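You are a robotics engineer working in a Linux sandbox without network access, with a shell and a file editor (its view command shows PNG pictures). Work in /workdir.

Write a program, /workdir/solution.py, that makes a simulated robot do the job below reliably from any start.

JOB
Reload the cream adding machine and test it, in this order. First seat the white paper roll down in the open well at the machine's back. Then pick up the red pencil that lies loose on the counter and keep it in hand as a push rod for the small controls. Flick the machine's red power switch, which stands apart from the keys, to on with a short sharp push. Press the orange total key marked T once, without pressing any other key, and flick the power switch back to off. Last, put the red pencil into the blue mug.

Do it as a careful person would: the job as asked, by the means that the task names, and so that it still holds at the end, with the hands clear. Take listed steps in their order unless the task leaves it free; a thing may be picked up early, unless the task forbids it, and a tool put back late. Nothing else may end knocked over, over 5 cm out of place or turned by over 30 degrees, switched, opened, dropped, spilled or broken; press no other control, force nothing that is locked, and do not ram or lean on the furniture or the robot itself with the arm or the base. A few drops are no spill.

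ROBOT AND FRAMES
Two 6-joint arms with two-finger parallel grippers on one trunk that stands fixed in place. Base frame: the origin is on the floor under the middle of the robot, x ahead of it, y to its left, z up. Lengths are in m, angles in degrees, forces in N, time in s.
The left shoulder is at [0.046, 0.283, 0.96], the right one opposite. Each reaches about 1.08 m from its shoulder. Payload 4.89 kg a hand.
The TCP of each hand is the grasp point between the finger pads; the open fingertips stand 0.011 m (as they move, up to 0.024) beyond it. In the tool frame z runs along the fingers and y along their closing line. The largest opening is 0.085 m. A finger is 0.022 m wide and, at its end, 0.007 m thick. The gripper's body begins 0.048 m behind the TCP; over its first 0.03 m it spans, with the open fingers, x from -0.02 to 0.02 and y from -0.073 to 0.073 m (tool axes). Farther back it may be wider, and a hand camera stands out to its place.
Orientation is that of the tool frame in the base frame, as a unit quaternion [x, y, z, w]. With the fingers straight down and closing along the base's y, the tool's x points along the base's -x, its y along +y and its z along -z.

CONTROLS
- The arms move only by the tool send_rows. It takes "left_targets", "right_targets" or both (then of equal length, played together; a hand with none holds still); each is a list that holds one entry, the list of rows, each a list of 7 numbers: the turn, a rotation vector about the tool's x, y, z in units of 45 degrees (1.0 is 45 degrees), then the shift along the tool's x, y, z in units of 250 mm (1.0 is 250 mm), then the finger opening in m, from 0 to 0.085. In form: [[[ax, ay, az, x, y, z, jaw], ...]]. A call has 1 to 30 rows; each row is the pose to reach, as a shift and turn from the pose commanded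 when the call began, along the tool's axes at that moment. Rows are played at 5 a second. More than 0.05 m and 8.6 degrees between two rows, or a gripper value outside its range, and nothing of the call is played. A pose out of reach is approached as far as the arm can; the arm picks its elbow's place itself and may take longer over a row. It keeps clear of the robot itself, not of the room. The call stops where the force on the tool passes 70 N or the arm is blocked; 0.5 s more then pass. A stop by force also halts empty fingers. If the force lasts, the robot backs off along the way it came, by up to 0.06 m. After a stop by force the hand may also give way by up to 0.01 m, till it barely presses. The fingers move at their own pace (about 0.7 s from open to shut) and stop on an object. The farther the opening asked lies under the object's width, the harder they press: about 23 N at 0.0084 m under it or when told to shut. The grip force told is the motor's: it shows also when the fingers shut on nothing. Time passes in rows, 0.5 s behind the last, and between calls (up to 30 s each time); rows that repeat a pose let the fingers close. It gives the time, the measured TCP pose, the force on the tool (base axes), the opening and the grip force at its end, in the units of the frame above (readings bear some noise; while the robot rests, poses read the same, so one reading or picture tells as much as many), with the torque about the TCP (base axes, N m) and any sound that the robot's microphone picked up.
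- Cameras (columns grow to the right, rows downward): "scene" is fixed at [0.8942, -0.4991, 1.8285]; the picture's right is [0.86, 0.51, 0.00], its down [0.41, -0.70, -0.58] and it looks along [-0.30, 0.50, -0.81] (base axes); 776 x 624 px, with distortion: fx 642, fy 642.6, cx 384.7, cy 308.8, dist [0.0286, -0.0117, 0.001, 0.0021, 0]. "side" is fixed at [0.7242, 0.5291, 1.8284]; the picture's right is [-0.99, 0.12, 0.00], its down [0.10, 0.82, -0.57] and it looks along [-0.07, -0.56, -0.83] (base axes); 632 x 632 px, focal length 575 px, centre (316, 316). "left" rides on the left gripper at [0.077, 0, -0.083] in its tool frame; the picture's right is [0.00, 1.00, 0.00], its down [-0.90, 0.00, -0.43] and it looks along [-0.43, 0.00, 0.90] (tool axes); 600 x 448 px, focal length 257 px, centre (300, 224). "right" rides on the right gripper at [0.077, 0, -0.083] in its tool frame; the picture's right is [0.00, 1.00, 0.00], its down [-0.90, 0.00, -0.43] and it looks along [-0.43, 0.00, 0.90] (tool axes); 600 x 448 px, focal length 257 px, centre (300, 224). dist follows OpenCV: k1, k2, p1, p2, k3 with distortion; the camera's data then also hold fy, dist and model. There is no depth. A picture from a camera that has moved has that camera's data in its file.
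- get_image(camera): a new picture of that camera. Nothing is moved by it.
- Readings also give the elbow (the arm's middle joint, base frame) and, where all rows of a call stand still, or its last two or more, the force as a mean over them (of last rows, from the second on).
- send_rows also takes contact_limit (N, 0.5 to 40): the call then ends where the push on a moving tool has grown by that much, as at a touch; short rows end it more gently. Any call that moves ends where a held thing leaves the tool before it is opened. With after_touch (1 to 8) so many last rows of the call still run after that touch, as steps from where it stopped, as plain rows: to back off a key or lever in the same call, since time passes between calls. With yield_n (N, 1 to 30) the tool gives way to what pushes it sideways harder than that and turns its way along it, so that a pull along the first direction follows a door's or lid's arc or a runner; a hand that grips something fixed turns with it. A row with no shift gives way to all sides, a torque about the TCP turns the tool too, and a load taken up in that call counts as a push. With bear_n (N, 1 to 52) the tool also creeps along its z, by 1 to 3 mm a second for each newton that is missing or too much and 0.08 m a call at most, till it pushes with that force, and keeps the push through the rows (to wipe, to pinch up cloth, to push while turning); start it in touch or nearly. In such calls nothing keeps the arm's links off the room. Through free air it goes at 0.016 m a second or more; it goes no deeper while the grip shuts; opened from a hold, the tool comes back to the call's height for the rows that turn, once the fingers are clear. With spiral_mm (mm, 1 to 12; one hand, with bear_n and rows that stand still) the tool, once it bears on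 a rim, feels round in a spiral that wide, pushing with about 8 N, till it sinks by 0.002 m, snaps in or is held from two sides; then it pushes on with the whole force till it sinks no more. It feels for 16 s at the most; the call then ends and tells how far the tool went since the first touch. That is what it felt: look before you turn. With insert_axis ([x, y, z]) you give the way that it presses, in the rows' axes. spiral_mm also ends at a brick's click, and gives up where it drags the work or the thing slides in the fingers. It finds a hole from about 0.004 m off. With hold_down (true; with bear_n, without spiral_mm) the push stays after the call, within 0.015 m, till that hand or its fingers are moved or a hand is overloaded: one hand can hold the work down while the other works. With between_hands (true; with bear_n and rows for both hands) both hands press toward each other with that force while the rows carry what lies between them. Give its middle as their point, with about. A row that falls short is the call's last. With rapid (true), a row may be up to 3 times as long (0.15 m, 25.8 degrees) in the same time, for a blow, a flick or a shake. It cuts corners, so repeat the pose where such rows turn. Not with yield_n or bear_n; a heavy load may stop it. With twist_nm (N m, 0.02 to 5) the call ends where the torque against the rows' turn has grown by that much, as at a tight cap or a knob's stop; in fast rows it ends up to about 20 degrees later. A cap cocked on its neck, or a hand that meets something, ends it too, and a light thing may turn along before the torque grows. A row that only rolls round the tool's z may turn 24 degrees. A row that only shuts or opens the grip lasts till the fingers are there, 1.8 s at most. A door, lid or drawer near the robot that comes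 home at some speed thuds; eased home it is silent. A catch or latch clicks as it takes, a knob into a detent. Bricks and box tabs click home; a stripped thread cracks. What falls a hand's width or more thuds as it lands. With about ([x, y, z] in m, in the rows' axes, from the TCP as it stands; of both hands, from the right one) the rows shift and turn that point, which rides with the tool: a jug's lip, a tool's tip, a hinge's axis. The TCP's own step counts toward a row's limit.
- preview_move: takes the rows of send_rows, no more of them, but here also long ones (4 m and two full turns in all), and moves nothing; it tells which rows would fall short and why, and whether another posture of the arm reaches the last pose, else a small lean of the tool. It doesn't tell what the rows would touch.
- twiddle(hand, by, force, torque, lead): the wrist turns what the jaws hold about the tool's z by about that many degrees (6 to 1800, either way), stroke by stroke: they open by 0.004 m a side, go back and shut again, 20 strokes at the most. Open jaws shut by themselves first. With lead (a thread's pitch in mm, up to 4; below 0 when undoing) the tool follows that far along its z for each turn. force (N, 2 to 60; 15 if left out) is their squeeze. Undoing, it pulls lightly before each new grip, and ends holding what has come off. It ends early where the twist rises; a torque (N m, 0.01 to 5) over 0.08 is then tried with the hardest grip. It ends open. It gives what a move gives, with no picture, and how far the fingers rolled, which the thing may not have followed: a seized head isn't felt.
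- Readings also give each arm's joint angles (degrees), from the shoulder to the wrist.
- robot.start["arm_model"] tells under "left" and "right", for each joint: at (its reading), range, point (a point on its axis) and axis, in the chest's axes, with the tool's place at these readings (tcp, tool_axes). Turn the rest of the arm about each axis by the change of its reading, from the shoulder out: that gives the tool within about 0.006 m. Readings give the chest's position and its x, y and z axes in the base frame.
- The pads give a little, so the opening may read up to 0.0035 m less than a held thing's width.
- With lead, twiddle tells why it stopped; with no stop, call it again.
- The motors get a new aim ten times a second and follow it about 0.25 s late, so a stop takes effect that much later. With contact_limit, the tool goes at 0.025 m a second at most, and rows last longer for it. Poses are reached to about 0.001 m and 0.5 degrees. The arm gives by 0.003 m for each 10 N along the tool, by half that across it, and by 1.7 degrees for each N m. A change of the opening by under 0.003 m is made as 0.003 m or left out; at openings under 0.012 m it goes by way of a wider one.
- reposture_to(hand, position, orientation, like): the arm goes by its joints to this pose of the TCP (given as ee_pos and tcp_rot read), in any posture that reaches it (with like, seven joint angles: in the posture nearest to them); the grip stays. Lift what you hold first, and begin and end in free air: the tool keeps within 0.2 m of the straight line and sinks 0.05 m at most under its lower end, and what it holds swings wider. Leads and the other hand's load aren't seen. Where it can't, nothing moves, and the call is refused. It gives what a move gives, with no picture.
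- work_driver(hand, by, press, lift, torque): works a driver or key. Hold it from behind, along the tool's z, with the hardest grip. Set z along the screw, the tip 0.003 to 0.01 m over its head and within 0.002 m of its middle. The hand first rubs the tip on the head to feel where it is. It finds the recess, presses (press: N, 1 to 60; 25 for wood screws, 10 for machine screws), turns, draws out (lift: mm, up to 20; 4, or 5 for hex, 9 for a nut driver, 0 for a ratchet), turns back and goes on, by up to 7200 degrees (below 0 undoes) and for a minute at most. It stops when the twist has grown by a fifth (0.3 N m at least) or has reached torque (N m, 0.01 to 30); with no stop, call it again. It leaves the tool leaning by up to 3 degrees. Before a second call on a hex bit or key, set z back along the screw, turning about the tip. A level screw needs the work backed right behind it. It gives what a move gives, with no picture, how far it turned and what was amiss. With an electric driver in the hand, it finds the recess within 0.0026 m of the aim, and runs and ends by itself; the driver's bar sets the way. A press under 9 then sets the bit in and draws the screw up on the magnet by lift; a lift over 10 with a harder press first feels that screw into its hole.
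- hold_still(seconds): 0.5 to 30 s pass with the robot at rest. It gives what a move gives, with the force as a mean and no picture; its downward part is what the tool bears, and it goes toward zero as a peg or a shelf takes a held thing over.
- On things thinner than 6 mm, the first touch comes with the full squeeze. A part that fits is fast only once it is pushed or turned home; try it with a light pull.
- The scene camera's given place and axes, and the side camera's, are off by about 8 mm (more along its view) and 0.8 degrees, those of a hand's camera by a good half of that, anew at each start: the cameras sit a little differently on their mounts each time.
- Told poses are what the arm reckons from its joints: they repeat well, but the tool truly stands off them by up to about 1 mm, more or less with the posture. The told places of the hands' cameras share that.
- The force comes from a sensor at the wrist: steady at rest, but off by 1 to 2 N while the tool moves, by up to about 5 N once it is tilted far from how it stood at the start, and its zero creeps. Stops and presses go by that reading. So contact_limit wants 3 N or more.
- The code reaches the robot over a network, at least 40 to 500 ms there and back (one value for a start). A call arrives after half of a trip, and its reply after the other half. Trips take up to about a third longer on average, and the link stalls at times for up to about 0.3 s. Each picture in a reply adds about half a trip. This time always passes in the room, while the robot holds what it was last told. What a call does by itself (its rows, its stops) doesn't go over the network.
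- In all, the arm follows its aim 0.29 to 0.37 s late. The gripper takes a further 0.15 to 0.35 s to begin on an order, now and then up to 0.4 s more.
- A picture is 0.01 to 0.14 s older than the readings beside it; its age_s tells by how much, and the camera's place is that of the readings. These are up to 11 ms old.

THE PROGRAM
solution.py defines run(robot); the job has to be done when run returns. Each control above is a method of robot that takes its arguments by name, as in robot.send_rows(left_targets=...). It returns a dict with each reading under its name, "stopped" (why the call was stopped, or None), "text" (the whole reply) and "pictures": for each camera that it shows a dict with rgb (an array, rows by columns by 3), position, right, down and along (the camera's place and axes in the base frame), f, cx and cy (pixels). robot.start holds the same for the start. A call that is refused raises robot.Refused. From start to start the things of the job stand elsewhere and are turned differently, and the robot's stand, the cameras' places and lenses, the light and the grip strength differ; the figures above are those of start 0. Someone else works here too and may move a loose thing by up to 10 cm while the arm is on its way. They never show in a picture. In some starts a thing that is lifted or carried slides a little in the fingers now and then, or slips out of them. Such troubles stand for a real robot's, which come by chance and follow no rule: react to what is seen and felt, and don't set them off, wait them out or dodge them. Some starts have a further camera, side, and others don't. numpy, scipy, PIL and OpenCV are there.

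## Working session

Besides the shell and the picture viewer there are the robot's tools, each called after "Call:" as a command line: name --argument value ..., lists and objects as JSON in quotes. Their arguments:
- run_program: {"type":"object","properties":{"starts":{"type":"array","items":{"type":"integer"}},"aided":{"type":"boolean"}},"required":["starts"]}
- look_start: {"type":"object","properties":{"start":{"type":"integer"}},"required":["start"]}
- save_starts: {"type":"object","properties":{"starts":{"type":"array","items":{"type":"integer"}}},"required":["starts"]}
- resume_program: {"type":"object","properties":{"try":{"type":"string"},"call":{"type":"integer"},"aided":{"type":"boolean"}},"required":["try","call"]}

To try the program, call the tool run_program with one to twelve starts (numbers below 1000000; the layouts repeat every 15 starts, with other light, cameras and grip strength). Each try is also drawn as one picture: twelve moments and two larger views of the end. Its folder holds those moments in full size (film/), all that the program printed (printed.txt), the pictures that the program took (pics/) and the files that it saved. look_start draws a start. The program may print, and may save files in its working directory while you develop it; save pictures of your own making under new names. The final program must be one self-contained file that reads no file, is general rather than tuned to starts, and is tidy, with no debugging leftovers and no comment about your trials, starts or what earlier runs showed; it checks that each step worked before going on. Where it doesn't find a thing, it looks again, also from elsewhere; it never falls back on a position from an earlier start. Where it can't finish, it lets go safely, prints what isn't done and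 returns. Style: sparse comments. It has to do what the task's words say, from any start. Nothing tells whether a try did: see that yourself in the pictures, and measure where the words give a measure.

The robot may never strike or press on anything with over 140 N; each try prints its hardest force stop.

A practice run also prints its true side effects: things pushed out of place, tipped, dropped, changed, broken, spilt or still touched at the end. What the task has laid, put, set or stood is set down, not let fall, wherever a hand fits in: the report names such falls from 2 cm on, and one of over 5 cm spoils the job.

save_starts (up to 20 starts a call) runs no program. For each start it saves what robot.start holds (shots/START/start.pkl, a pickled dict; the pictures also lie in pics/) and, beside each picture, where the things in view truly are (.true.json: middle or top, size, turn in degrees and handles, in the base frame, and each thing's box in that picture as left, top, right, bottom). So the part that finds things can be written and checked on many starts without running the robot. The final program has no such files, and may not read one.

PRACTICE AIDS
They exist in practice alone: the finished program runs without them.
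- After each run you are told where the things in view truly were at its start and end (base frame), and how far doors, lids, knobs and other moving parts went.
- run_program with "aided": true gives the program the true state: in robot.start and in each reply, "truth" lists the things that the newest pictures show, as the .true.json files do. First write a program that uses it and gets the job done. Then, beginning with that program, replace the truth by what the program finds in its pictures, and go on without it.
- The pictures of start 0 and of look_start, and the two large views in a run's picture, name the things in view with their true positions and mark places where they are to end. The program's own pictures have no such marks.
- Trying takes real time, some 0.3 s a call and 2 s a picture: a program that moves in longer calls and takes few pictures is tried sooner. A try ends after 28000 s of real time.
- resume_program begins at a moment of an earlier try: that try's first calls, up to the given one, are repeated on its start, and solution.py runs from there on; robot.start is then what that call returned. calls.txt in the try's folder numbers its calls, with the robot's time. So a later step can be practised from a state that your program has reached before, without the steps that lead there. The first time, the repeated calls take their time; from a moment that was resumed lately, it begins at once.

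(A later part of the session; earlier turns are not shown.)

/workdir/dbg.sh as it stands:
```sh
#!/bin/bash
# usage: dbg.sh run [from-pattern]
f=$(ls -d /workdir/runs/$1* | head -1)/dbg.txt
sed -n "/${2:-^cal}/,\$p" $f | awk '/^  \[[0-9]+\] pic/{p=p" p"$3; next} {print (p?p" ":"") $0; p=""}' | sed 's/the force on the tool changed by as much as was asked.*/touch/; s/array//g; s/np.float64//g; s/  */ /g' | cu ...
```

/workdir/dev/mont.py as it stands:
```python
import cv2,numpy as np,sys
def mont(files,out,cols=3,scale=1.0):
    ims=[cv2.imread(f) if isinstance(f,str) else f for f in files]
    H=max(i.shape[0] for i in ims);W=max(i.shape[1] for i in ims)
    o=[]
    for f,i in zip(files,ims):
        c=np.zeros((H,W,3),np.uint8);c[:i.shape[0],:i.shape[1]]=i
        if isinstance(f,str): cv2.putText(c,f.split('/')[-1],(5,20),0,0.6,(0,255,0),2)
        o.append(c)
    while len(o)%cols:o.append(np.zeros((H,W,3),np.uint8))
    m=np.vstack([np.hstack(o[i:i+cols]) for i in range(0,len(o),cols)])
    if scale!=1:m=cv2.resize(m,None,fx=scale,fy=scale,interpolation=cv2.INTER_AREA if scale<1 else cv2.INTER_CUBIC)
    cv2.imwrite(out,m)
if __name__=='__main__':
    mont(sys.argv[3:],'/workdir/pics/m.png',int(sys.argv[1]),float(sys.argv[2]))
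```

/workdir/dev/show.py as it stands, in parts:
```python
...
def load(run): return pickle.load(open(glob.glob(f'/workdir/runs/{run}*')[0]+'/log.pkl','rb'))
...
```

Call:
run_program --starts '[7,12,4,1,9,10]'

```text
start 7: the program ran to its end; ended at 278 s after 169 calls; force stops 0; side effects: none; picture: runs/013_start7/film.png
truly, at the start (base frame, m): paper roll middle [0.7, 0.35, 0.909], turned 0.0 degrees; adding machine roll well top [0.958, 0.12, 0.896], turned -90.0 degrees; pencil middle [0.637, -0.013, 0.883], turned -114.0 degrees; adding machine switch middle [0.82, 0.064, 0.921], slid to 0.0 (shut 0.0, open 0.012); adding machine total key middle [0.742, 0.096, 0.917], slid to -0.0 (shut 0.0, open 0.003); mug middle [0.646, -0.248, 0.927], turned -84.0 degrees; blank card middle [0.685, 0.32, 0.88], turned -90.0 degrees; adding machine zero key middle [0.742, 0.154, 0.917], slid to -0.0 (shut 0.0, open 0.003); adding machine one key middle [0.768, 0.18, 0.917], slid to -0.0 (shut 0.0, open 0.003); adding machine two key middle [0.768, 0.154, 0.917], slid to -0.0 (shut 0.0, open 0.003); adding machine four key middle [0.794, 0.18, 0.917], slid to -0.0 (shut 0.0, open 0.003); adding machine three key middle [0.768, 0.128, 0.917], slid to -0.0 (shut 0.0, open 0.003); blank card middle [0.775, 0.32, 0.88], turned -90.0 degrees; adding machine five key middle [0.794, 0.154, 0.917], slid to -0.0 (shut 0.0, open 0.003); adding machine plus key middle [0.768, 0.096, 0.917], slid to -0.0 (shut 0.0, open 0.003); adding machine six key middle [0.794, 0.128, 0.917], slid to -0.0 (shut 0.0, open 0.003)
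truly, at the end (base frame, m): paper roll middle [0.957, 0.12, 0.924], turned -9.0 degrees; adding machine roll well top [0.958, 0.12, 0.896], turned -90.0 degrees; pencil middle [0.661, -0.219, 0.96], turned -144.0 degrees; adding machine switch middle [0.82, 0.064, 0.921], slid to 0.0 (shut 0.0, open 0.012); adding machine total key middle [0.742, 0.096, 0.917], slid to -0.0 (shut 0.0, open 0.003); mug middle [0.646, -0.248, 0.927], turned -84.0 degrees; luggage tag pouch middle [0.68, -0.41, 0.88], turned -90.0 degrees; blank card middle [0.685, 0.32, 0.88], turned -90.0 degrees; typewriter l key middle [0.742, 0.538, 0.926], slid to -0.0 (shut 0.0, open 0.005); typewriter p key middle [0.767, 0.522, 0.939], slid to -0.0 (shut 0.0, open 0.005); typewriter k key middle [0.742, 0.561, 0.926], slid to -0.0 (shut 0.0, open 0.005); typewriter m key middle [0.717, 0.577, 0.913], slid to -0.0 (shut 0.0, open 0.005); recipe card middle [0.665, -0.59, 0.88], turned -90.0 degrees; typewriter o key middle [0.767, 0.546, 0.939], slid to -0.0 (shut 0.0, open 0.005); typewriter zero key middle [0.792, 0.53, 0.952], slid to -0.0 (shut 0.0, open 0.005); typewriter j key middle [0.742, 0.585, 0.926], slid to -0.0 (shut 0.0, open 0.005)
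truly, parts that move: adding machine switch slides from 0 (shut) to 12 (open) mm: 0 at the start, 0 to 12 on the way, 0 at the end; adding machine total key slides from 0 (shut) to 3 (open) mm: -0 at the start, -0 to 3 on the way, -0 at the end; adding machine zero key slides from 0 (shut) to 3 (open) mm: -0 at the start, -0 to -0 on the way, -0 at the end; adding machine one key slides from 0 (shut) to 3 (open) mm: -0 at the start, -0 to -0 on the way, -0 at the end; adding machine two key slides from 0 (shut) to 3 (open) mm: -0 at the start, -0 to -0 on the way, -0 at the end; adding machine four key slides from 0 (shut) to 3 (open) mm: -0 at the start, -0 to -0 on the way, -0 at the end; adding machine three key slides from 0 (shut) to 3 (open) mm: -0 at the start, -0 to -0 on the way, -0 at the end; adding machine five key slides from 0 (shut) to 3 (open) mm: -0 at the start, -0 to -0 on the way, -0 at the end
The job is done.

start 12: the program ran to its end; ended at 266 s after 161 calls; force stops 0; side effects: none; picture: runs/013_start12/film.png
truly, at the start (base frame, m): paper roll middle [0.747, 0.335, 0.909], turned 12.0 degrees; adding machine roll well top [1.008, 0.12, 0.896], turned -90.0 degrees; pencil middle [0.842, -0.067, 0.883], turned 6.0 degrees; adding machine switch middle [0.87, 0.064, 0.921], slid to 0.0 (shut 0.0, open 0.012); adding machine total key middle [0.792, 0.096, 0.917], slid to -0.0 (shut 0.0, open 0.003); mug middle [0.698, -0.162, 0.927], turned 0.0 degrees; blank card middle [0.735, 0.32, 0.88], turned -90.0 degrees; adding machine zero key middle [0.792, 0.154, 0.917], slid to -0.0 (shut 0.0, open 0.003); adding machine one key middle [0.818, 0.18, 0.917], slid to -0.0 (shut 0.0, open 0.003)
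truly, at the end (base frame, m): paper roll middle [1.007, 0.119, 0.924], turned 4.0 degrees; adding machine roll well top [1.008, 0.12, 0.896], turned -90.0 degrees; pencil middle [0.698, -0.153, 0.961], turned -146.0 degrees; adding machine switch middle [0.87, 0.064, 0.921], slid to 0.0 (shut 0.0, open 0.012); adding machine total key middle [0.792, 0.096, 0.917], slid to -0.0 (shut 0.0, open 0.003); mug middle [0.698, -0.163, 0.927], turned 0.0 degrees; luggage tag pouch middle [0.73, -0.41, 0.88], turned -90.0 degrees; blank card middle [0.735, 0.32, 0.88], turned -90.0 degrees; recipe card middle [0.715, -0.59, 0.88], turned -90.0 degrees; typewriter l key middle [0.792, 0.538, 0.926], slid to -0.0 (shut 0.0, open 0.005); typewriter m key middle [0.767, 0.577, 0.913], slid to -0.0 (shut 0.0, open 0.005)
truly, parts that move: adding machine switch slides from 0 (shut) to 12 (open) mm: 0 at the start, 0 to 12 on the way, 0 at the end; adding machine total key slides from 0 (shut) to 3 (open) mm: -0 at the start, -0 to 3 on the way, -0 at the end; adding machine zero key slides from 0 (shut) to 3 (open) mm: -0 at the start, -0 to -0 on the way, -0 at the end; adding machine one key slides from 0 (shut) to 3 (open) mm: -0 at the start, -0 to -0 on the way, -0 at the end; adding machine three key slides from 0 (shut) to 3 (open) mm: -0 at the start, -0 to -0 on the way, -0 at the end; adding machine six key slides from 0 (shut) to 3 (open) mm: -0 at the start, -0 to -0 on the way, -0 at the end; adding machine two key slides from 0 (shut) to 3 (open) mm: -0 at the start, -0 to -0 on the way, -0 at the end; adding machine plus key slides from 0 (shut) to 3 (open) mm: -0 at the start, -0 to -0 on the way, -0 at the end
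The job is done.

start 4: the program ran to its end; ended at 247 s after 156 calls; force stops 0; side effects: none; picture: runs/013_start4/film.png
truly, at the start (base frame, m): paper roll middle [0.75, 0.35, 0.909], turned 0.0 degrees; adding machine roll well top [1.008, 0.12, 0.896], turned -90.0 degrees; pencil middle [0.801, -0.007, 0.883], turned -14.0 degrees; adding machine switch middle [0.87, 0.064, 0.921], slid to 0.0 (shut 0.0, open 0.012); adding machine total key middle [0.792, 0.096, 0.917], slid to -0.0 (shut 0.0, open 0.003); mug middle [0.695, -0.126, 0.927], turned -96.0 degrees; luggage tag pouch middle [0.73, -0.41, 0.88], turned -90.0 degrees
truly, at the end (base frame, m): paper roll middle [1.008, 0.12, 0.924], turned -9.0 degrees; adding machine roll well top [1.008, 0.12, 0.896], turned -90.0 degrees; pencil middle [0.712, -0.094, 0.96], turned -142.0 degrees; adding machine switch middle [0.87, 0.064, 0.921], slid to 0.0 (shut 0.0, open 0.012); adding machine total key middle [0.792, 0.096, 0.917], slid to -0.0 (shut 0.0, open 0.003); mug middle [0.695, -0.126, 0.927], turned -96.0 degrees; luggage tag pouch middle [0.73, -0.41, 0.88], turned -90.0 degrees; recipe card middle [0.715, -0.59, 0.88], turned -90.0 degrees
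truly, parts that move: adding machine switch slides from 0 (shut) to 12 (open) mm: 0 at the start, 0 to 12 on the way, 0 at the end; adding machine total key slides from 0 (shut) to 3 (open) mm: -0 at the start, -0 to 3 on the way, -0 at the end; adding machine six key slides from 0 (shut) to 3 (open) mm: -0 at the start, -0 to -0 on the way, -0 at the end; adding machine five key slides from 0 (shut) to 3 (open) mm: -0 at the start, -0 to -0 on the way, -0 at the end; adding machine three key slides from 0 (shut) to 3 (open) mm: -0 at the start, -0 to -0 on the way, -0 at the end; adding machine nine key slides from 0 (shut) to 3 (open) mm: -0 at the start, -0 to -0 on the way, -0 at the end; adding machine two key slides from 0 (shut) to 3 (open) mm: -0 at the start, -0 to -0 on the way, -0 at the end; adding machine eight key slides from 0 (shut) to 3 (open) mm: -0 at the start, -0 to -0 on the way, -0 at the end
The job is done.

start 1: the program ran to its end; ended at 279 s after 175 calls; force stops 0; side effects: none; picture: runs/013_start1/film.png
truly, at the start (base frame, m): paper roll middle [0.727, 0.39, 0.909], turned -133.0 degrees; adding machine roll well top [1.008, 0.17, 0.896], turned -90.0 degrees; pencil middle [0.803, -0.014, 0.883], turned -13.0 degrees; adding machine switch middle [0.87, 0.114, 0.921], slid to 0.0 (shut 0.0, open 0.012); adding machine total key middle [0.792, 0.146, 0.917], slid to -0.0 (shut 0.0, open 0.003); mug middle [0.697, -0.144, 0.927], turned 118.0 degrees; blank card middle [0.735, 0.37, 0.88], turned -90.0 degrees
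truly, at the end (base frame, m): paper roll middle [1.007, 0.171, 0.924], turned -141.0 degrees; adding machine roll well top [1.008, 0.17, 0.896], turned -90.0 degrees; pencil middle [0.722, -0.15, 0.961], turned -143.0 degrees; adding machine switch middle [0.87, 0.11, 0.921], slid to 0.0036 (shut 0.0, open 0.012); adding machine total key middle [0.792, 0.146, 0.917], slid to -0.0 (shut 0.0, open 0.003); mug middle [0.697, -0.144, 0.927], turned 118.0 degrees; blank card middle [0.735, 0.37, 0.88], turned -90.0 degrees; luggage tag pouch middle [0.73, -0.36, 0.88], turned -90.0 degrees; recipe card middle [0.715, -0.54, 0.88], turned -90.0 degrees
truly, parts that move: adding machine switch slides from 0 (shut) to 12 (open) mm: 0 at the start, 0 to 12 on the way, 3.6 at the end; adding machine total key slides from 0 (shut) to 3 (open) mm: -0 at the start, -0 to 3 on the way, -0 at the end; adding machine three key slides from 0 (shut) to 3 (open) mm: -0 at the start, -0 to -0 on the way, -0 at the end; adding machine six key slides from 0 (shut) to 3 (open) mm: -0 at the start, -0 to -0 on the way, -0 at the end; adding machine two key slides from 0 (shut) to 3 (open) mm: -0 at the start, -0 to -0 on the way, -0 at the end; adding machine five key slides from 0 (shut) to 3 (open) mm: -0 at the start, -0 to -0 on the way, -0 at the end; adding machine plus key slides from 0 (shut) to 3 (open) mm: -0 at the start, -0 to -0 on the way, -0 at the end; adding machine minus key slides from 0 (shut) to 3 (open) mm: -0 at the start, -0 to -0 on the way, -0 at the end
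The job is done.

start 9: the program ran to its end; ended at 261 s after 166 calls; force stops 0; side effects: none; picture: runs/013_start9/film.png
truly, at the start (base frame, m): paper roll middle [0.743, 0.408, 0.909], turned 168.0 degrees; adding machine roll well top [1.008, 0.12, 0.896], turned -90.0 degrees; pencil middle [0.736, 0.022, 0.883], turned -83.0 degrees; adding machine switch middle [0.87, 0.064, 0.921], slid to 0.0 (shut 0.0, open 0.012); adding machine total key middle [0.792, 0.096, 0.917], slid to -0.0 (shut 0.0, open 0.003); mug middle [0.7, -0.291, 0.927], turned -132.0 degrees
truly, at the end (base frame, m): paper roll middle [1.008, 0.12, 0.924], turned 160.0 degrees; adding machine roll well top [1.008, 0.12, 0.896], turned -90.0 degrees; pencil middle [0.73, -0.268, 0.96], turned -145.0 degrees; adding machine switch middle [0.87, 0.064, 0.921], slid to 0.0 (shut 0.0, open 0.012); adding machine total key middle [0.792, 0.096, 0.917], slid to -0.0 (shut 0.0, open 0.003); mug middle [0.7, -0.291, 0.927], turned -132.0 degrees
truly, parts that move: adding machine switch slides from 0 (shut) to 12 (open) mm: 0 at the start, 0 to 12 on the way, 0 at the end; adding machine total key slides from 0 (shut) to 3 (open) mm: -0 at the start, -0 to 3 on the way, -0 at the end; adding machine three key slides from 0 (shut) to 3 (open) mm: -0 at the start, -0 to -0 on the way, -0 at the end; adding machine six key slides from 0 (shut) to 3 (open) mm: -0 at the start, -0 to -0 on the way, -0 at the end; adding machine two key slides from 0 (shut) to 3 (open) mm: -0 at the start, -0 to -0 on the way, -0 at the end; adding machine five key slides from 0 (shut) to 3 (open) mm: -0 at the start, -0 to -0 on the way, -0 at the end; adding machine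 zero key slides from 0 (shut) to 3 (open) mm: -0 at the start, -0 to -0 on the way, -0 at the end; adding machine plus key slides from 0 (shut) to 3 (open) mm: -0 at the start, -0 to -0 on the way, -0 at the end
The job is done.

start 10: the program ran to its end; ended at 177 s after 92 calls; force stops 0; side effects: none; picture: runs/013_start10/film.png
truly, at the start (base frame, m): paper roll middle [0.75, 0.4, 0.909], turned 0.0 degrees; adding machine roll well top [1.008, 0.17, 0.896], turned -90.0 degrees; pencil middle [0.74, 0.127, 0.883], turned 94.0 degrees; adding machine switch middle [0.87, 0.114, 0.921], slid to 0.0 (shut 0.0, open 0.012); adding machine total key middle [0.792, 0.146, 0.917], slid to -0.0 (shut 0.0, open 0.003); mug middle [0.696, -0.136, 0.927], turned -83.0 degrees
truly, at the end (base frame, m): paper roll middle [1.008, 0.17, 0.924], turned -8.0 degrees; adding machine roll well top [1.008, 0.17, 0.896], turned -90.0 degrees; pencil middle [0.74, 0.127, 0.883], turned 94.0 degrees; adding machine switch middle [0.87, 0.114, 0.921], slid to 0.0 (shut 0.0, open 0.012); adding machine total key middle [0.792, 0.146, 0.917], slid to -0.0 (shut 0.0, open 0.003); mug middle [0.696, -0.136, 0.927], turned -83.0 degrees; luggage tag pouch middle [0.73, -0.36, 0.88], turned -90.0 degrees; recipe card middle [0.715, -0.54, 0.88], turned -90.0 degrees
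truly, parts that move: adding machine switch slides from 0 (shut) to 12 (open) mm: 0 at the start, 0 to 0 on the way, 0 at the end; adding machine total key slides from 0 (shut) to 3 (open) mm: -0 at the start, -0 to -0 on the way, -0 at the end; adding machine three key slides from 0 (shut) to 3 (open) mm: -0 at the start, -0 to -0 on the way, -0 at the end; adding machine six key slides from 0 (shut) to 3 (open) mm: -0 at the start, -0 to -0 on the way, -0 at the end; adding machine plus key slides from 0 (shut) to 3 (open) mm: -0 at the start, -0 to -0 on the way, -0 at the end; adding machine minus key slides from 0 (shut) to 3 (open) mm: -0 at the start, -0 to -0 on the way, -0 at the end; adding machine two key slides from 0 (shut) to 3 (open) mm: -0 at the start, -0 to -0 on the way, -0 at the end; adding machine five key slides from 0 (shut) to 3 (open) mm: -0 at the start, -0 to -0 on the way, -0 at the end
Trying again: the right hand can't reach [0.74 0.16 0.99].
Stopped: the right hand can't reach [0.73 0.12 1.06]. Not done: switch on, press the total key, switch off, put the pencil into the mug.
```

```bash
cd /workdir && ./dbg.sh 013_start1/ "== switch on" 2>/dev/null | head -5; f=runs/013_start1; sed -n '/== switch on/,$p' $f/dbg.txt | cut -c1-200 | grep -v ' pic ' ; echo ------; ./dbg.sh 013_start10 "== switch on"
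```

```text
== switch on
switch -0.1374
spot mug 0.57 [ 0.7094 -0.1499  0.9761]
pencil [ 0.7329  0.0014  0.8859  0.8745 -0.0311  0.8864] [0.2173 0.2604] 0.1453
grasp 0.0 0 [ 0.7624 -0.0051  0.9053] [ 0. -0. -1.] [np.float64(0.0), np.float64(0.8)]
offset [-0.0207 -0.0907  0.    ]
offset [-0.0241 -0.1055  0.    ]
  [98 t=177.7] stopped in row 12 (right hand): the force on the tool changed by as much as was asked; the commanded pose now  []
touch True [ 0.8594  0.4155 -1.1412]
follow [0.4329 1.2173 0.     0.7604]
held [47.9801  0.     18.8099] -0.656 0.008
follow [ 0.3076  0.754   0.     -1.0167]
held [48.4957  0.     19.6049] -0.3247 0.0077
  [111 t=196.2] None ['heard: click']
switch 0.8602
== press the total key
follow [ 0.4949  0.667   0.     -0.0718]
held [48.497   0.     18.8624] -0.6416 0.008
follow [0.3682 0.7848 0.     0.1022]
held [47.9603  0.     18.2887] -0.264 0.0067
key 0 -0.5 3.2
key 0 0.0 2.1
key 0 0.0 1.2
key 0 0.7 0.4
key 0 1.2 -0.5
key 0 1.2 -1.1
  [129 t=214.4] None ['heard: click']
key 1 1.8 -2.3
key 1 2.7 -2.7
key 1 4.9 -2.9
== switch off
switch 0.9021
follow [0.3493 0.6277 0.     0.9999]
held [48.0394  0.     18.5086] 0.0091 0.0067
follow [0.4054 0.7536 0.     0.613 ]
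held [48.9084  0.     17.3031] -1.509 0.0067
follow [0.2711 0.6037 0.     0.7793]
held [49.925   0.     16.4833] -1.6082 0.0067
switch 0.1112
== put the pencil into the mug
mug 0.64 [ 0.7064 -0.1604  0.9761]
held [49.348   0.     15.8945] -2.2125 0.0067
mug 0.69 [ 0.7079 -0.1619  0.9761]
held [49.758   0.     15.4762] -2.2067 0.0067
  [166 t=262.6] stopped in row 11 (right hand): the force on the tool changed by as much as was asked; the commanded pose now  []
stow True [-0.1163  0.1731 -0.3028]
mug 0.59 [ 0.7059 -0.1614  0.9761]
in mug 0.87336063
time {'send_rows': 561, 'get_image': 65} cpu 16
------
== switch on
 p21 switch -0.1021
 p22 p23 spot mug 0.73 [ 0.6976 -0.1021 0.9753]
 p24 p25 p26 p27 pencil [0.7347 0.1993 0.8845 0.7436 0.0557 0.8866] [0.1456 0.2578] 0.1439
grasp 2.0 1 [0.7372 0.1624 0.9052] [-0.0069 0.1043 -0.9945] [(5.0), (0.8)]
time {'send_rows': 316, 'get_image': 32} cpu 11
```

```bash
cd /workdir && cat src/b_view.py src/c_view2.py; cat dev/show.py
```

```text
# ---------------------------------------------------------------- seeing

class View:
    """A picture with its camera; mount is a correction (shift, turn) in the camera's axes."""

    def __init__(self, pic, mount=np.zeros(6)):
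        self.pic = pic
        R = Rot.from_matrix(np.array([pic["right"], pic["down"], pic["along"]], float).T).as_matrix()
        self.c = np.array(pic["position"], float) + R @ mount[:3]
        self.R = R @ Rot.from_rotvec(mount[3:]).as_matrix()
        self.K = np.array([[pic["f"], 0, pic["cx"]], [0, pic.get("fy") or pic["f"], pic["cy"]], [0, 0, 1.0]])
        self.dist = np.zeros(5) if pic.get("dist") is None else np.array(pic["dist"], float)

    def project(self, P):
        X = (np.asarray(P, float) - self.c) @ self.R
        z = np.maximum(X[..., 2], 1e-3)
        x, y = X[..., 0] / z, X[..., 1] / z
        k1, k2, p1, p2, k3 = self.dist
        r2 = np.minimum(x * x + y * y, 3)
        g = 1 + r2 * (k1 + r2 * (k2 + r2 * k3))
        u = x * g + 2 * p1 * x * y + p2 * (r2 + 2 * x * x)
        v = y * g + p1 * (r2 + 2 * y * y) + 2 * p2 * x * y
        return np.stack([u * self.K[0, 0] + self.K[0, 2], v * self.K[1, 1] + self.K[1, 2]], -1)

    def sample(self, P):
        """Colours at a 2-D array of points; black outside the picture."""
        uv = np.clip(self.project(P), -10, 5000).astype(np.float32)
        rgb = np.ascontiguousarray(self.pic["rgb"])
        return cv2.remap(rgb, uv[..., 0], uv[..., 1], cv2.INTER_LINEAR).astype(np.float32)

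    def patch(self, origin, xr, yr, res, axes=EYE):
        """The picture laid flat on a plane, with the points that its pixels stand for."""
        x, y = np.arange(xr[0], xr[1] + res / 2, res), np.arange(yr[0], yr[1] + res / 2, res)
        P = origin + x[:, None, None] * axes[:, 0] + y[None, :, None] * axes[:, 1]
        return self.sample(P), P

    def onto(self, P, z):
        """Where the line of sight through P meets the height z."""
        d = P - self.c
        return self.c + d * ((z - self.c[2]) / d[..., 2])[..., None]


def logs(rgb):
    return np.log(rgb + 12)


def redness(rgb):
    return logs(rgb[..., 0]) - logs(np.maximum(rgb[..., 1], rgb[..., 2]))


def blueness(rgb):
    return logs(rgb[..., 2]) - logs(rgb[..., 0])


def tones(rgb):
    v = logs(rgb)
    return np.stack([0.7 * v.mean(-1), v[..., 0] - v[..., 1], v[..., 1] - v[..., 2]], -1)


def disc(radius):
    n = int(radius) + 1
    x, y = np.mgrid[-n:n + 1, -n:n + 1]
    return np.clip(radius + 0.5 - np.hypot(x, y), 0, 1).astype(np.float32)


def triangulate(views, points):
    """The point nearest to the lines of sight through the given points, and the widest miss."""
    across = [EYE - np.outer(unit(p - v.c), unit(p - v.c)) for v, p in zip(views, points)]
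    X = np.linalg.solve(sum(across), sum(A @ v.c for A, v in zip(across, views)))
    return X, max(np.linalg.norm(A @ (X - v.c)) for A, v in zip(across, views))


class Machine:
    def __init__(self, pose):
        self.pose = np.array(pose, float)
        self.o, self.A, self.yaw = self.pose[:3], rot(UP, pose[3]), np.degrees(pose[3])
        self.counter = self.o[2] + COUNTER_Z

    def at(self, p):
        return self.o + np.asarray(p, float) @ self.A.T

    def local(self, p):
        return (p - self.o) @ self.A

    def prints(self, idx):
        return self.at(np.c_[PRINT_XY[idx], np.zeros(len(idx))])

    def covers(self, P, margin=0.0):
        X = self.local(P)
        return ((X[..., 0] > BODY[0] - margin) & (X[..., 0] < BODY[1] + margin)
                & (X[..., 1] > BODY[2] - margin) & (X[..., 1] < BODY[3] + margin))

    def hits(self, P, margin):
        X = self.local(P)
        on_hump = (X[..., 0] > HUMP[0] - margin) & (X[..., 0] < HUMP[1] + margin)
        top = np.where(on_hump, HUMP_Z, np.where(X[..., 0] > SWITCH[0] - 0.02, SWITCH[2], 0))
        return self.covers(P, margin) & (X[..., 2] < top + margin)


def pad_template(res, yaw):
    n = int(0.062 / res)
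    X, Y = np.mgrid[-4 * n:4 * n + 1, -4 * n:4 * n + 1] * res / 4
    x = np.cos(yaw) * X + np.sin(yaw) * Y + PAD_MIDDLE[0]
    y = -np.sin(yaw) * X + np.cos(yaw) * Y + PAD_MIDDLE[1]
    im = np.full(X.shape + (3,), (185, 182, 160), np.float32)
    for name, kx, ky in KEYS:
        d = np.maximum(abs(x - kx), abs(y - ky))
        im[d < 0.013] = (155, 152, 135)
        im[d < 0.010] = PAINT.get(name, (220, 220, 215))
        im[(abs(x - kx) < 0.005) & (abs(y - ky) < 0.003)] = (190, 180, 180) if name in PAINT else (120, 120, 120)
    return tones(cv2.GaussianBlur(im, (0, 0), 2.5)[::4, ::4])


def find_pad(view, middle, span, yaws, res):
    """Best match of the keypad round middle: its score and the machine."""
    im, P = view.patch(middle, (-span[0], span[0]), (-span[1], span[1]), res)
    im, best = tones(im), (-1.0, None)
    for yaw in np.radians(yaws):
        template = pad_template(res, yaw)
        _, score, _, (j, i) = cv2.minMaxLoc(cv2.matchTemplate(im, template, cv2.TM_CCOEFF_NORMED))
        if score > best[0]:
            n = len(template) // 2
            best = score, Machine([*(P[i + n, j + n] - rot(UP, yaw) @ PAD_MIDDLE), yaw])
    return best


def find_prints(view, machine):
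    """Which keys' prints are seen and at which pixels, or None."""
    res, corner = 0.0004, -0.02
    im, _ = view.patch(machine.o, (corner, 0.1), (corner, 0.105), res, machine.A)
    centres = KEY_XY
    for tolerance in (2.5, 1.5, 1.0, 0.8):
        found = np.full((len(KEYS), 2), np.nan)
        for k, (name, _, _) in enumerate(KEYS):
            channel = np.ascontiguousarray(im[..., {"T": 2, "+": 0, "-": 0}.get(name, 1)])
            w = cv2.getRectSubPix(channel, (31, 37), tuple(((centres[k] - corner) / res)[::-1]))
            w = w if name in PAINT else -w
            low, high = np.percentile(w, [35, 98])
            if high - low > 20:
                w = np.clip((w - low) / (high - low) - 0.3, 0, 0.6)
                shift = np.array([w.sum(1) @ np.arange(-18, 19), w.sum(0) @ np.arange(-15, 16)]) / w.sum()
                found[k] = centres[k] + res * shift
        idx = np.flatnonzero(~np.isnan(found[:, 0]))
        if len(idx) < 8:
            return None
        M, good = cv2.estimateAffine2D(PRINT_XY[idx] * 1e3, found[idx] * 1e3, ransacReprojThreshold=tolerance)
        if M is None:
            return None
        centres = KEY_XY @ M[:, :2].T + M[:, 2] / 1e3
    idx = idx[good.ravel() > 0]
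    if len(idx) < 8 or np.abs(M[:, :2] - np.eye(2)).max() > 0.15:
        return None
    return idx, view.project(machine.at(np.c_[found[idx], np.zeros(len(idx))]))


def read_pad(view, machine, reach=0.03, turn=4):
    """The keys' prints near where the machine is thought to stand, and the machine as matched."""
    yaws = machine.yaw + np.arange(-turn, turn + 1, 2)
    score, near = find_pad(view, machine.at(PAD_MIDDLE), (0.062 + reach,) * 2, yaws, 0.001)
    seen = find_prints(view, near) if score > 0.3 else None
    return seen and (*seen, near)


def calibrate(sights, machine):
    """Fits the machine's pose and the hand cameras' mounts to (hand, picture, keys, pixels) sights.

    Returns the machine, the mounts and each sight's misfit in standard deviations.
    """
    def misfits(x):
        m, mounts = Machine(x[:4]), {"left": x[4:10], "right": x[10:16]}
        return [np.r_[(View(pic, mounts[hand] + wobble).project(m.prints(idx)) - uv).ravel() / 0.25,
                      wobble / ([0.0005] * 3 + [0.001] * 3)]
                for (hand, pic, idx, uv), wobble in zip(sights, x[16:].reshape(-1, 6))]

    def misfit(x):
        return np.concatenate(misfits(x) + [x[4:16] / (([0.007] * 3 + [0.01] * 3) * 2)])

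    x = np.r_[machine.pose, np.zeros(12 + 6 * len(sights))]
    x = least_squares(misfit, x, x_scale=1e-3, max_nfev=30).x
    x = least_squares(misfit, x, x_scale=1e-3, loss="soft_l1", f_scale=2.0, max_nfev=60).x
    return Machine(x[:4]), {"left": x[4:10], "right": x[10:16]}, [np.sqrt(np.mean(m ** 2)) for m in misfits(x)]


def track_machine(view, machine, reach=0.02, turn=2):
    """The machine's place on the counter from one calibrated picture, or None."""
    seen = read_pad(view, machine, reach, turn)
    if not seen:
        return None
    idx, uv, near = seen

    def posed(x):
        return Machine([x[0], x[1], machine.o[2], x[2]])

    fit = least_squares(lambda x: (view.project(posed(x).prints(idx)) - uv).ravel(), near.pose[[0, 1, 3]],
                        x_scale=1e-3, loss="soft_l1")
    return posed(fit.x) if np.sqrt(np.mean(fit.fun ** 2)) < 1.0 else None


def switch_travel(view, machine):
    """How far the switch stands toward on (0 to 1) as seen from the keys' side, or None."""
    top = machine.at(SWITCH)
    foot = view.onto(machine.at(SWITCH + (0, SWITCH_HALF, -0.012)), top[2]) - top
    reach = (foot @ machine.A)[1]
    axes = machine.A @ np.array([[1, 0.5 * (foot @ machine.A)[0] / reach, 0], [0, 1, 0], [0, 0, 1]])
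    im, P = view.patch(top, (-0.003, 0.003), (-0.028, reach + 0.006), 0.0005, axes)
    red = redness(im).mean(0)
    if np.ptp(red) < 0.35:
        return None
    y = machine.local(P[0, red > 0.35 * red.max() + 0.65 * max(red[0], red[-1])])[:, 1]
    if not 0.5 < np.ptp(y) / (reach + SWITCH_HALF) < 1.25:
        return None
    return (SWITCH[1] + (reach - SWITCH_HALF) / 2 - (y.min() + y.max()) / 2) / SWITCH_THROW


def find_core(view, middle, span, res=0.001, axes=EYE):
    """The roll's end face in a plane (a dark core in a white ring): its score and the core's place."""
    im, P = view.patch(middle, (-span[0], span[0]), (-span[1], span[1]), res, axes)
    core = disc(0.011 / res)
    dark = logs(cv2.filter2D(im.max(-1), -1, core / core.sum()))
    pale = logs(cv2.GaussianBlur(im.min(-1), (0, 0), 0.002 / res))
    round_it = [np.roll(pale, (i, j), (0, 1)) for i, j, _ in np.rint(ring(0.021 / res, 12)).astype(int)]
    score = np.sort(round_it, 0)[1] - dark
    score[(cv2.erode(im.max(-1), core.astype(np.uint8)) == 0)] = 0
    score = cv2.GaussianBlur(score, (0, 0), 0.002 / res)
    i, j = np.unravel_index(score.argmax(), score.shape)
    return score[i, j], P[i, j]


def measure_core(view, guess, axes=EYE):
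    """The core's middle in the plane of guess, its radius there and how far it is from round; or None."""
    a = np.arange(48) * 2 * np.pi / 48
    out, r = np.c_[np.cos(a), np.sin(a)], np.arange(0.004, 0.024, 0.0002)
    for _ in range(3):
        pale = view.sample(guess + (out @ axes[:, :2].T)[:, None] * r[None, :, None]).min(-1)
        step = np.gradient(cv2.GaussianBlur(pale, (0, 0), 4, sigmaY=0.01), axis=1)
        edge, good = r[step.argmax(1)], np.ones(len(a), bool)
        A = np.c_[out, np.ones(len(a))]
        for tolerance in (0.003, 0.0015, 0.0008):
            x = np.linalg.lstsq(A[good], edge[good], rcond=None)[0]
            good = np.abs(A @ x - edge) < tolerance
        guess = guess + axes[:, :2] @ x[:2]
    if good.mean() < 0.6 or not 0.7 < x[2] / CORE_R < 1.4:
        return None
    return guess, x[2], np.minimum(np.abs(A @ x - edge), 0.001).mean()


def find_rods(view, middle, span, res):
    """Thin red bars in a level plane, the likeliest pencil first, each as its two ends."""
    im, P = view.patch(middle, (-span[0], span[0]), (-span[1], span[1]), res)
    red = cv2.GaussianBlur(redness(im), (0, 0), 0.001 / res)
    ridge = cv2.morphologyEx(red, cv2.MORPH_TOPHAT, (disc(0.009 / res) > 0.5).astype(np.uint8))
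    n, labels, stats, _ = cv2.connectedComponentsWithStats((ridge > 0.25).astype(np.uint8))
    rods = []
    for k in np.flatnonzero(stats[:, cv2.CC_STAT_AREA] * res ** 2 > 2e-4)[1:]:
        inside = labels == k
        inside &= ridge > 0.5 * np.percentile(ridge[inside], 80)
        X = P[inside]
        mean = X.mean(0)
        axes = np.linalg.svd(X - mean, full_matrices=False)[2]
        along, across = ((X - mean) @ axes[:2].T).T
        length = np.ptp(along)
        if 0.07 < length < 0.22 and across.std() < 0.004 and np.median(red[inside]) > 0.45:
            cost = abs(length - PAINT_L) / 0.05 + across.std() / 0.002 - np.median(ridge[inside]) * 2
            rods.append((cost, np.array([mean + along.min() * axes[0], mean + along.max() * axes[0]])))
    return [ends for _, ends in sorted(rods, key=lambda rod: rod[0])]


def eraser_first(view, ends):
    """The ends of the pencil's red part, the one at the eraser first."""
    beyond = np.arange(0.002, ERASER_L, 0.001)[:, None] * unit(ends[0] - ends[1])
    v = logs(view.sample(np.array([ends[0] + beyond, ends[1] - beyond])))
    pink = ((v[..., 0] + v[..., 2]) / 2 - v[..., 1]).mean(1)
    return ends if pink[0] > pink[1] else ends[::-1]


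def find_held_pencil(beside, own, p, R):
    """Where the paint ends on the camera's side of the hand, and the pencil's way, in tool axes; or None."""
    res, middle = 0.0005, np.array([0, 0, 0.02])
    across = np.arange(-0.018, 0.01801, res)
    along = np.arange(-0.13, 0.10, res)
    clear = (along > -0.07) & (along < 0.03) & (abs(along) > 0.014)

    def strip(origin, angle):
        way, side = np.array([np.cos(angle), 0, np.sin(angle)]), np.array([-np.sin(angle), 0, np.cos(angle)])
        P = origin + along[:, None, None] * way + across[None, :, None] * side
        red = cv2.GaussianBlur(redness(beside.sample(p + P @ R.T)), (0, 0), 1.5)
        ridge = red - np.maximum(np.roll(red, 14, 1), np.roll(red, -14, 1))
        return red, np.clip(ridge, 0, 0.5), way, side

    def support(angle):
        return strip(middle, angle)[1][clear, 14:-14].mean(0)

    angle = max(np.radians(np.arange(-60, 61, 1.5)), key=lambda a: support(a).max())
    if support(angle).max() < 0.12:
        return None
    origin = middle + across[14 + support(angle).argmax()] * strip(middle, angle)[3]
    near, end = abs(across) < 0.006, 0.03
    for _ in range(3):
        _, ridge, way, side = strip(origin, angle)
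        weight = ridge[:, near] ** 2
        good = (ridge[:, near].max(1) > 0.25) & (along < end)
        if good.sum() * res < 0.025:
            return None
        offset = weight[good] @ across[near] / weight[good].sum(1)
        x = least_squares(lambda x: x[0] + x[1] * along[good] - offset, [0, 0], loss="cauchy", f_scale=0.0004).x
        origin, angle = origin + x[0] * side, angle + x[1]
        red, _, way, side = strip(origin, angle)
        back = origin + along[:, None, None] * way - 0.003 * side + np.arange(-2, 3)[:, None] * (0, 0.001, 0)
        red = np.maximum(red[:, abs(across) < 0.002].max(1),
                         cv2.GaussianBlur(redness(own.sample(p + back @ R.T)), (0, 0), 1.0).max(1))
        paint = np.median(red[clear & (along < 0.015)])
        bare = np.convolve(red < 0.1 + 0.45 * paint, np.ones(3), "same") == 3
        past = np.flatnonzero(bare & (along > 0.012))
        if paint < 0.4 or not len(past):
            return None
        end = along[past[0] - 1]
    return origin + end * way, way


def find_mug(view, middle, span, res):
    """A blue wall under a pale mouth, with the rim at middle's height: the score and the rim's middle."""
    _, P = view.patch(middle, (-span[0], span[0]), (-span[1], span[1]), res)
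    toward = (view.c - P) * (1, 1, 0)
    toward /= np.linalg.norm(toward, axis=-1, keepdims=True) + 1e-9
    sideways = np.cross(UP, toward)

    def mean(measure, radius, angles, depths=(0,)):
        return np.mean([measure(view.sample(P + radius * (np.cos(a) * toward + np.sin(a) * sideways) - d * UP))
                        for a in np.radians(angles) for d in depths], 0)

    def blue(rgb):
        return np.clip((blueness(rgb) - 0.15) / 0.35, 0, 1)

    def pale(rgb):
        return np.clip(1.3 - abs(blueness(rgb) + 0.08) / 0.25, 0, 1) * np.clip(rgb.min(-1) / 80, 0, 1)

    wall = mean(blue, MUG_R, range(-60, 61, 30), (0.008, 0.04, 0.075))
    mouth = mean(pale, MUG_R - 0.008, range(0, 360, 30))
    beyond = mean(lambda rgb: np.maximum(blue(rgb), pale(rgb)), MUG_R + 0.006, range(90, 271, 30))
    score = wall * mouth * (1 - 0.4 * beyond)
    best = (score > 0.93 * score.max()) & (np.linalg.norm(P - P[np.unravel_index(score.argmax(), score.shape)], axis=-1) < 0.02)
    return score.max(), P[best].mean(0) if best.any() else middle
import sys,glob,pickle,cv2,numpy as np
from mont import mont
def load(run): return pickle.load(open(glob.glob(f'/workdir/runs/{run}*')[0]+'/log.pkl','rb'))
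if __name__=='__main__':
    L=load(sys.argv[1]); ims=[]
    for i in map(int,sys.argv[4:]):
        im=L[i]['pic']['rgb'][...,::-1].copy()
        if im.shape[0]>448: im=cv2.resize(im,None,fx=448/im.shape[0],fy=448/im.shape[0])
        cv2.putText(im,f"{i} {L[i]['cam']}",(5,25),0,0.9,(0,255,0),2); ims.append(im)
    mont(ims,'/workdir/pics/m.png',int(sys.argv[2]),float(sys.argv[3]))
```

```bash
cd /workdir && for s in 7 12 4 9; do echo "## $s"; sed -n '/== switch on/,$p' runs/013_start$s/dbg.txt | grep -E '^(switch|held|follow|==)|click' | cut -c1-100 | tr '\n' ';' | sed 's/  */ /g'; echo; done; sed -n '/== switch off/,/== put/p' runs/013_start1/dbg.txt; sed -n '130,152p' runs/013_start1/calls.txt | cut -c1-200
```

```text
## 7
== switch on;switch 0.0459;follow [ 0.698 -0.522 0. 0.3535];held [46. 0. 21.7516] 0.0406 0.0081;follow [ 0.6798 -0.5972 0. -0.4462];held [45.4466 0. 21.9941] -0.0372 0.0081;switch 0.6945;follow [ 0.6028 -0.8273 0. 0.7061];held [46.0423 0. 21.8375] 0.2535 0.0081;follow [ 0.5412 -0.7692 0. 0.5985];held [45.4558 0. 21.7635] 0.109 0.0081; [114 t=201.0] None ['heard: click'];switch 0.9848;== press the total key;follow [ 0.6053 -1.1388 0. 1.4291];held [46.0285 0. 21.2071] 0.1359 0.0081;follow [ 0.5267 -1.0693 0. 1.3962];held [46.5379 0. 21.2573] -0.2418 0.0081; [131 t=218.2] None ['heard: click'];== switch off;switch 1.0101;follow [ 0.4129 -0.8043 0. 1.1629];held [46.0349 0. 20.9886] -0.5223 0.0081;follow [ 0.6128 -0.7223 0. 1.0342];held [45.4984 0. 21.3273] -0.4837 0.0081; [145 t=232.6] None ['heard: click'];switch -0.0145;== put the pencil into the mug;held [45.5605 0. 22.1094] -0.2988 0.0081;
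## 12
== switch on;switch -0.0523;follow [ 0.3027 -0.3408 0. 0.5104];held [46.4851 0. 19.7964] 0.3995 0.008;follow [ 0.3535 -0.3905 0. -0.1613];held [46.4761 0. 21.3045] 0.6117 0.008; [102 t=187.1] None ['heard: click'];switch 0.9196;== press the total key;follow [-0.0114 -0.6453 0. 0.5252];held [47.0093 0. 19.9714] 0.4717 0.008;follow [ 0.0083 -0.7192 0. 1.2006];held [47.499 0. 20.6555] 0.3632 0.008; [118 t=203.2] None ['heard: click'];== switch off;switch 0.9681;follow [ 0.1855 -0.5929 0. 1.3578];held [47.4976 0. 20.9072] 0.5604 0.008;follow [ 0.2651 -0.5797 0. 1.4611];held [46.9992 0. 19.9839] 0.3259 0.008; [132 t=217.6] None ['heard: click'];switch -0.0764;== put the pencil into the mug;held [46.9922 0. 19.508 ] -0.2662 0.008;held [46.4804 0. 19.0914] -0.2321 0.008;
## 4
== switch on;switch -0.0493;follow [ 0.7312 -0.5067 0. 1.963 ];held [47.4693 0. 18.7386] -0.1367 0.008;follow [ 0.6006 -0.371 0. 1.8181];held [47.0041 0. 20.282 ] 0.6951 0.008; [104 t=179.7] None ['heard: click'];switch 0.9114;== press the total key;follow [0.7853 0.0245 0. 0.6279];held [46.5057 0. 20.0324] 0.3443 0.008;follow [ 0.7649 -0.0636 0. 1.2856];held [46.5032 0. 19.9663] 0.1823 0.008; [119 t=192.8] None ['heard: click'];== switch off;switch 0.9069;follow [0.6353 0.1741 0. 0.9666];held [47.0007 0. 20.1173] 0.1121 0.008;follow [0.6262 0.1222 0. 0.8133];held [47.5 0. 19.6313] 0.0612 0.008; [132 t=204.1] None ['heard: click'];switch -0.0884;== put the pencil into the mug;held [46.4846 0. 19.0927] -0.4862 0.008;
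## 9
== switch on;switch -0.2266;follow [0.2369 1.5014 0. 0.3433];held [48.9618 0. 18.3163] -0.3002 0.008;follow [ 0.1528 1.8358 0. -0.2862];held [48.4999 0. 19.6033] 0.0777 0.008; [107 t=186.2] None ['heard: click'];switch 0.7932;== press the total key;follow [0.2947 1.5037 0. 0.2945];held [48.5 0. 18.5309] -0.0474 0.008;follow [0.2865 1.3925 0. 1.6477];held [48. 0. 19.8432] -0.0469 0.008;follow [0.3669 1.4768 0. 1.8983];held [47.9896 0. 19.5397] -0.0935 0.008; [128 t=203.6] None ['heard: click'];== switch off;switch 0.8552;follow [0.3247 1.7427 0. 1.4398];held [47.4997 0. 19.8988] 0.1953 0.008;follow [0.271 1.8628 0. 0.9553];held [48.5 0. 19.0248] -0.0027 0.008; [142 t=216.0] None ['heard: click'];switch -0.2071;== put the pencil into the mug;held [48.9996 0. 18.7511] -0.2045 0.008;
== switch off
  [134] pic 39 left
switch 0.9021
  [136] pic 40 left
follow [0.3493 0.6277 0.     0.9999]
  [137] pic 41 right
held [48.0394  0.     18.5086] 0.0091 0.0067
  [141] pic 42 left
follow [0.4054 0.7536 0.     0.613 ]
  [142] pic 43 right
held [48.9084  0.     17.3031] -1.509 0.0067
  [144] pic 44 left
follow [0.2711 0.6037 0.     0.7793]
  [145] pic 45 right
held [49.925   0.     16.4833] -1.6082 0.0067
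  [148] pic 46 left
switch 0.1112
== put the pencil into the mug
130 215.5 s send_rows
131 216.7 s send_rows
132 217.9 s send_rows
133 218.8 s send_rows
134 219.0 s get_image
135 220.0 s send_rows
136 220.2 s get_image
137 220.6 s get_image
138 222.4 s send_rows
139 224.6 s send_rows
140 226.0 s send_rows
141 226.1 s get_image
142 226.6 s get_image
143 227.8 s send_rows
144 228.0 s get_image
145 228.4 s get_image
146 230.2 s send_rows
147 231.2 s send_rows
148 231.3 s get_image
149 232.8 s send_rows
150 235.1 s send_rows
151 240.3 s send_rows
152 241.7 s send_rows
```

```bash
cd /workdir/dev && cat > t10.py <<'E'
import sys,pickle,numpy as np
sys.path.insert(0,'/workdir')
from show import load
import solution as S
L=load('013_start10')
for l in L[22:]:
    s=l['s']; print(l['cam'], s['right_ee_pos'], s['right_joint angles'])
st=pickle.load(open('/workdir/shots/10/start.pkl','rb'))
print(st['arm_model']['right']['range'])
E
python3 t10.py; tail -5 ../runs/013_start10/calls.txt
```

```text
scene [0.4799, -0.4202, 1.2279] [-18.9, -11.3, 0.0, 87.5, 76.2, 89.6, -19.0]
side [0.4799, -0.4202, 1.2279] [-18.9, -11.3, 0.0, 87.5, 76.2, 89.6, -19.0]
scene [0.4799, -0.4202, 1.2279] [-18.9, -11.3, 0.0, 87.5, 76.2, 89.6, -19.0]
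side [0.4799, -0.4202, 1.2279] [-18.9, -11.3, 0.0, 87.5, 76.2, 89.6, -19.0]
right [0.7318, 0.0948, 1.0546] [25.5, 45.3, 0.0, 42.3, 96.1, 80.1, -48.7]
right [0.73, 0.1241, 1.0604] [30.2, 60.0, 0.0, 11.5, 74.6, 90.3, 5.1]
[[-170.0, 170.0], [-95.0, 112.0], [0.0, 0.0], [2.0, 164.0], [-66.0, 273.0], [-170.0, 170.0], [-175.0, 175.0]]
88 169.6 s send_rows
89 169.7 s get_image
90 172.5 s send_rows
91 172.7 s get_image
92 177.3 s send_rows
```

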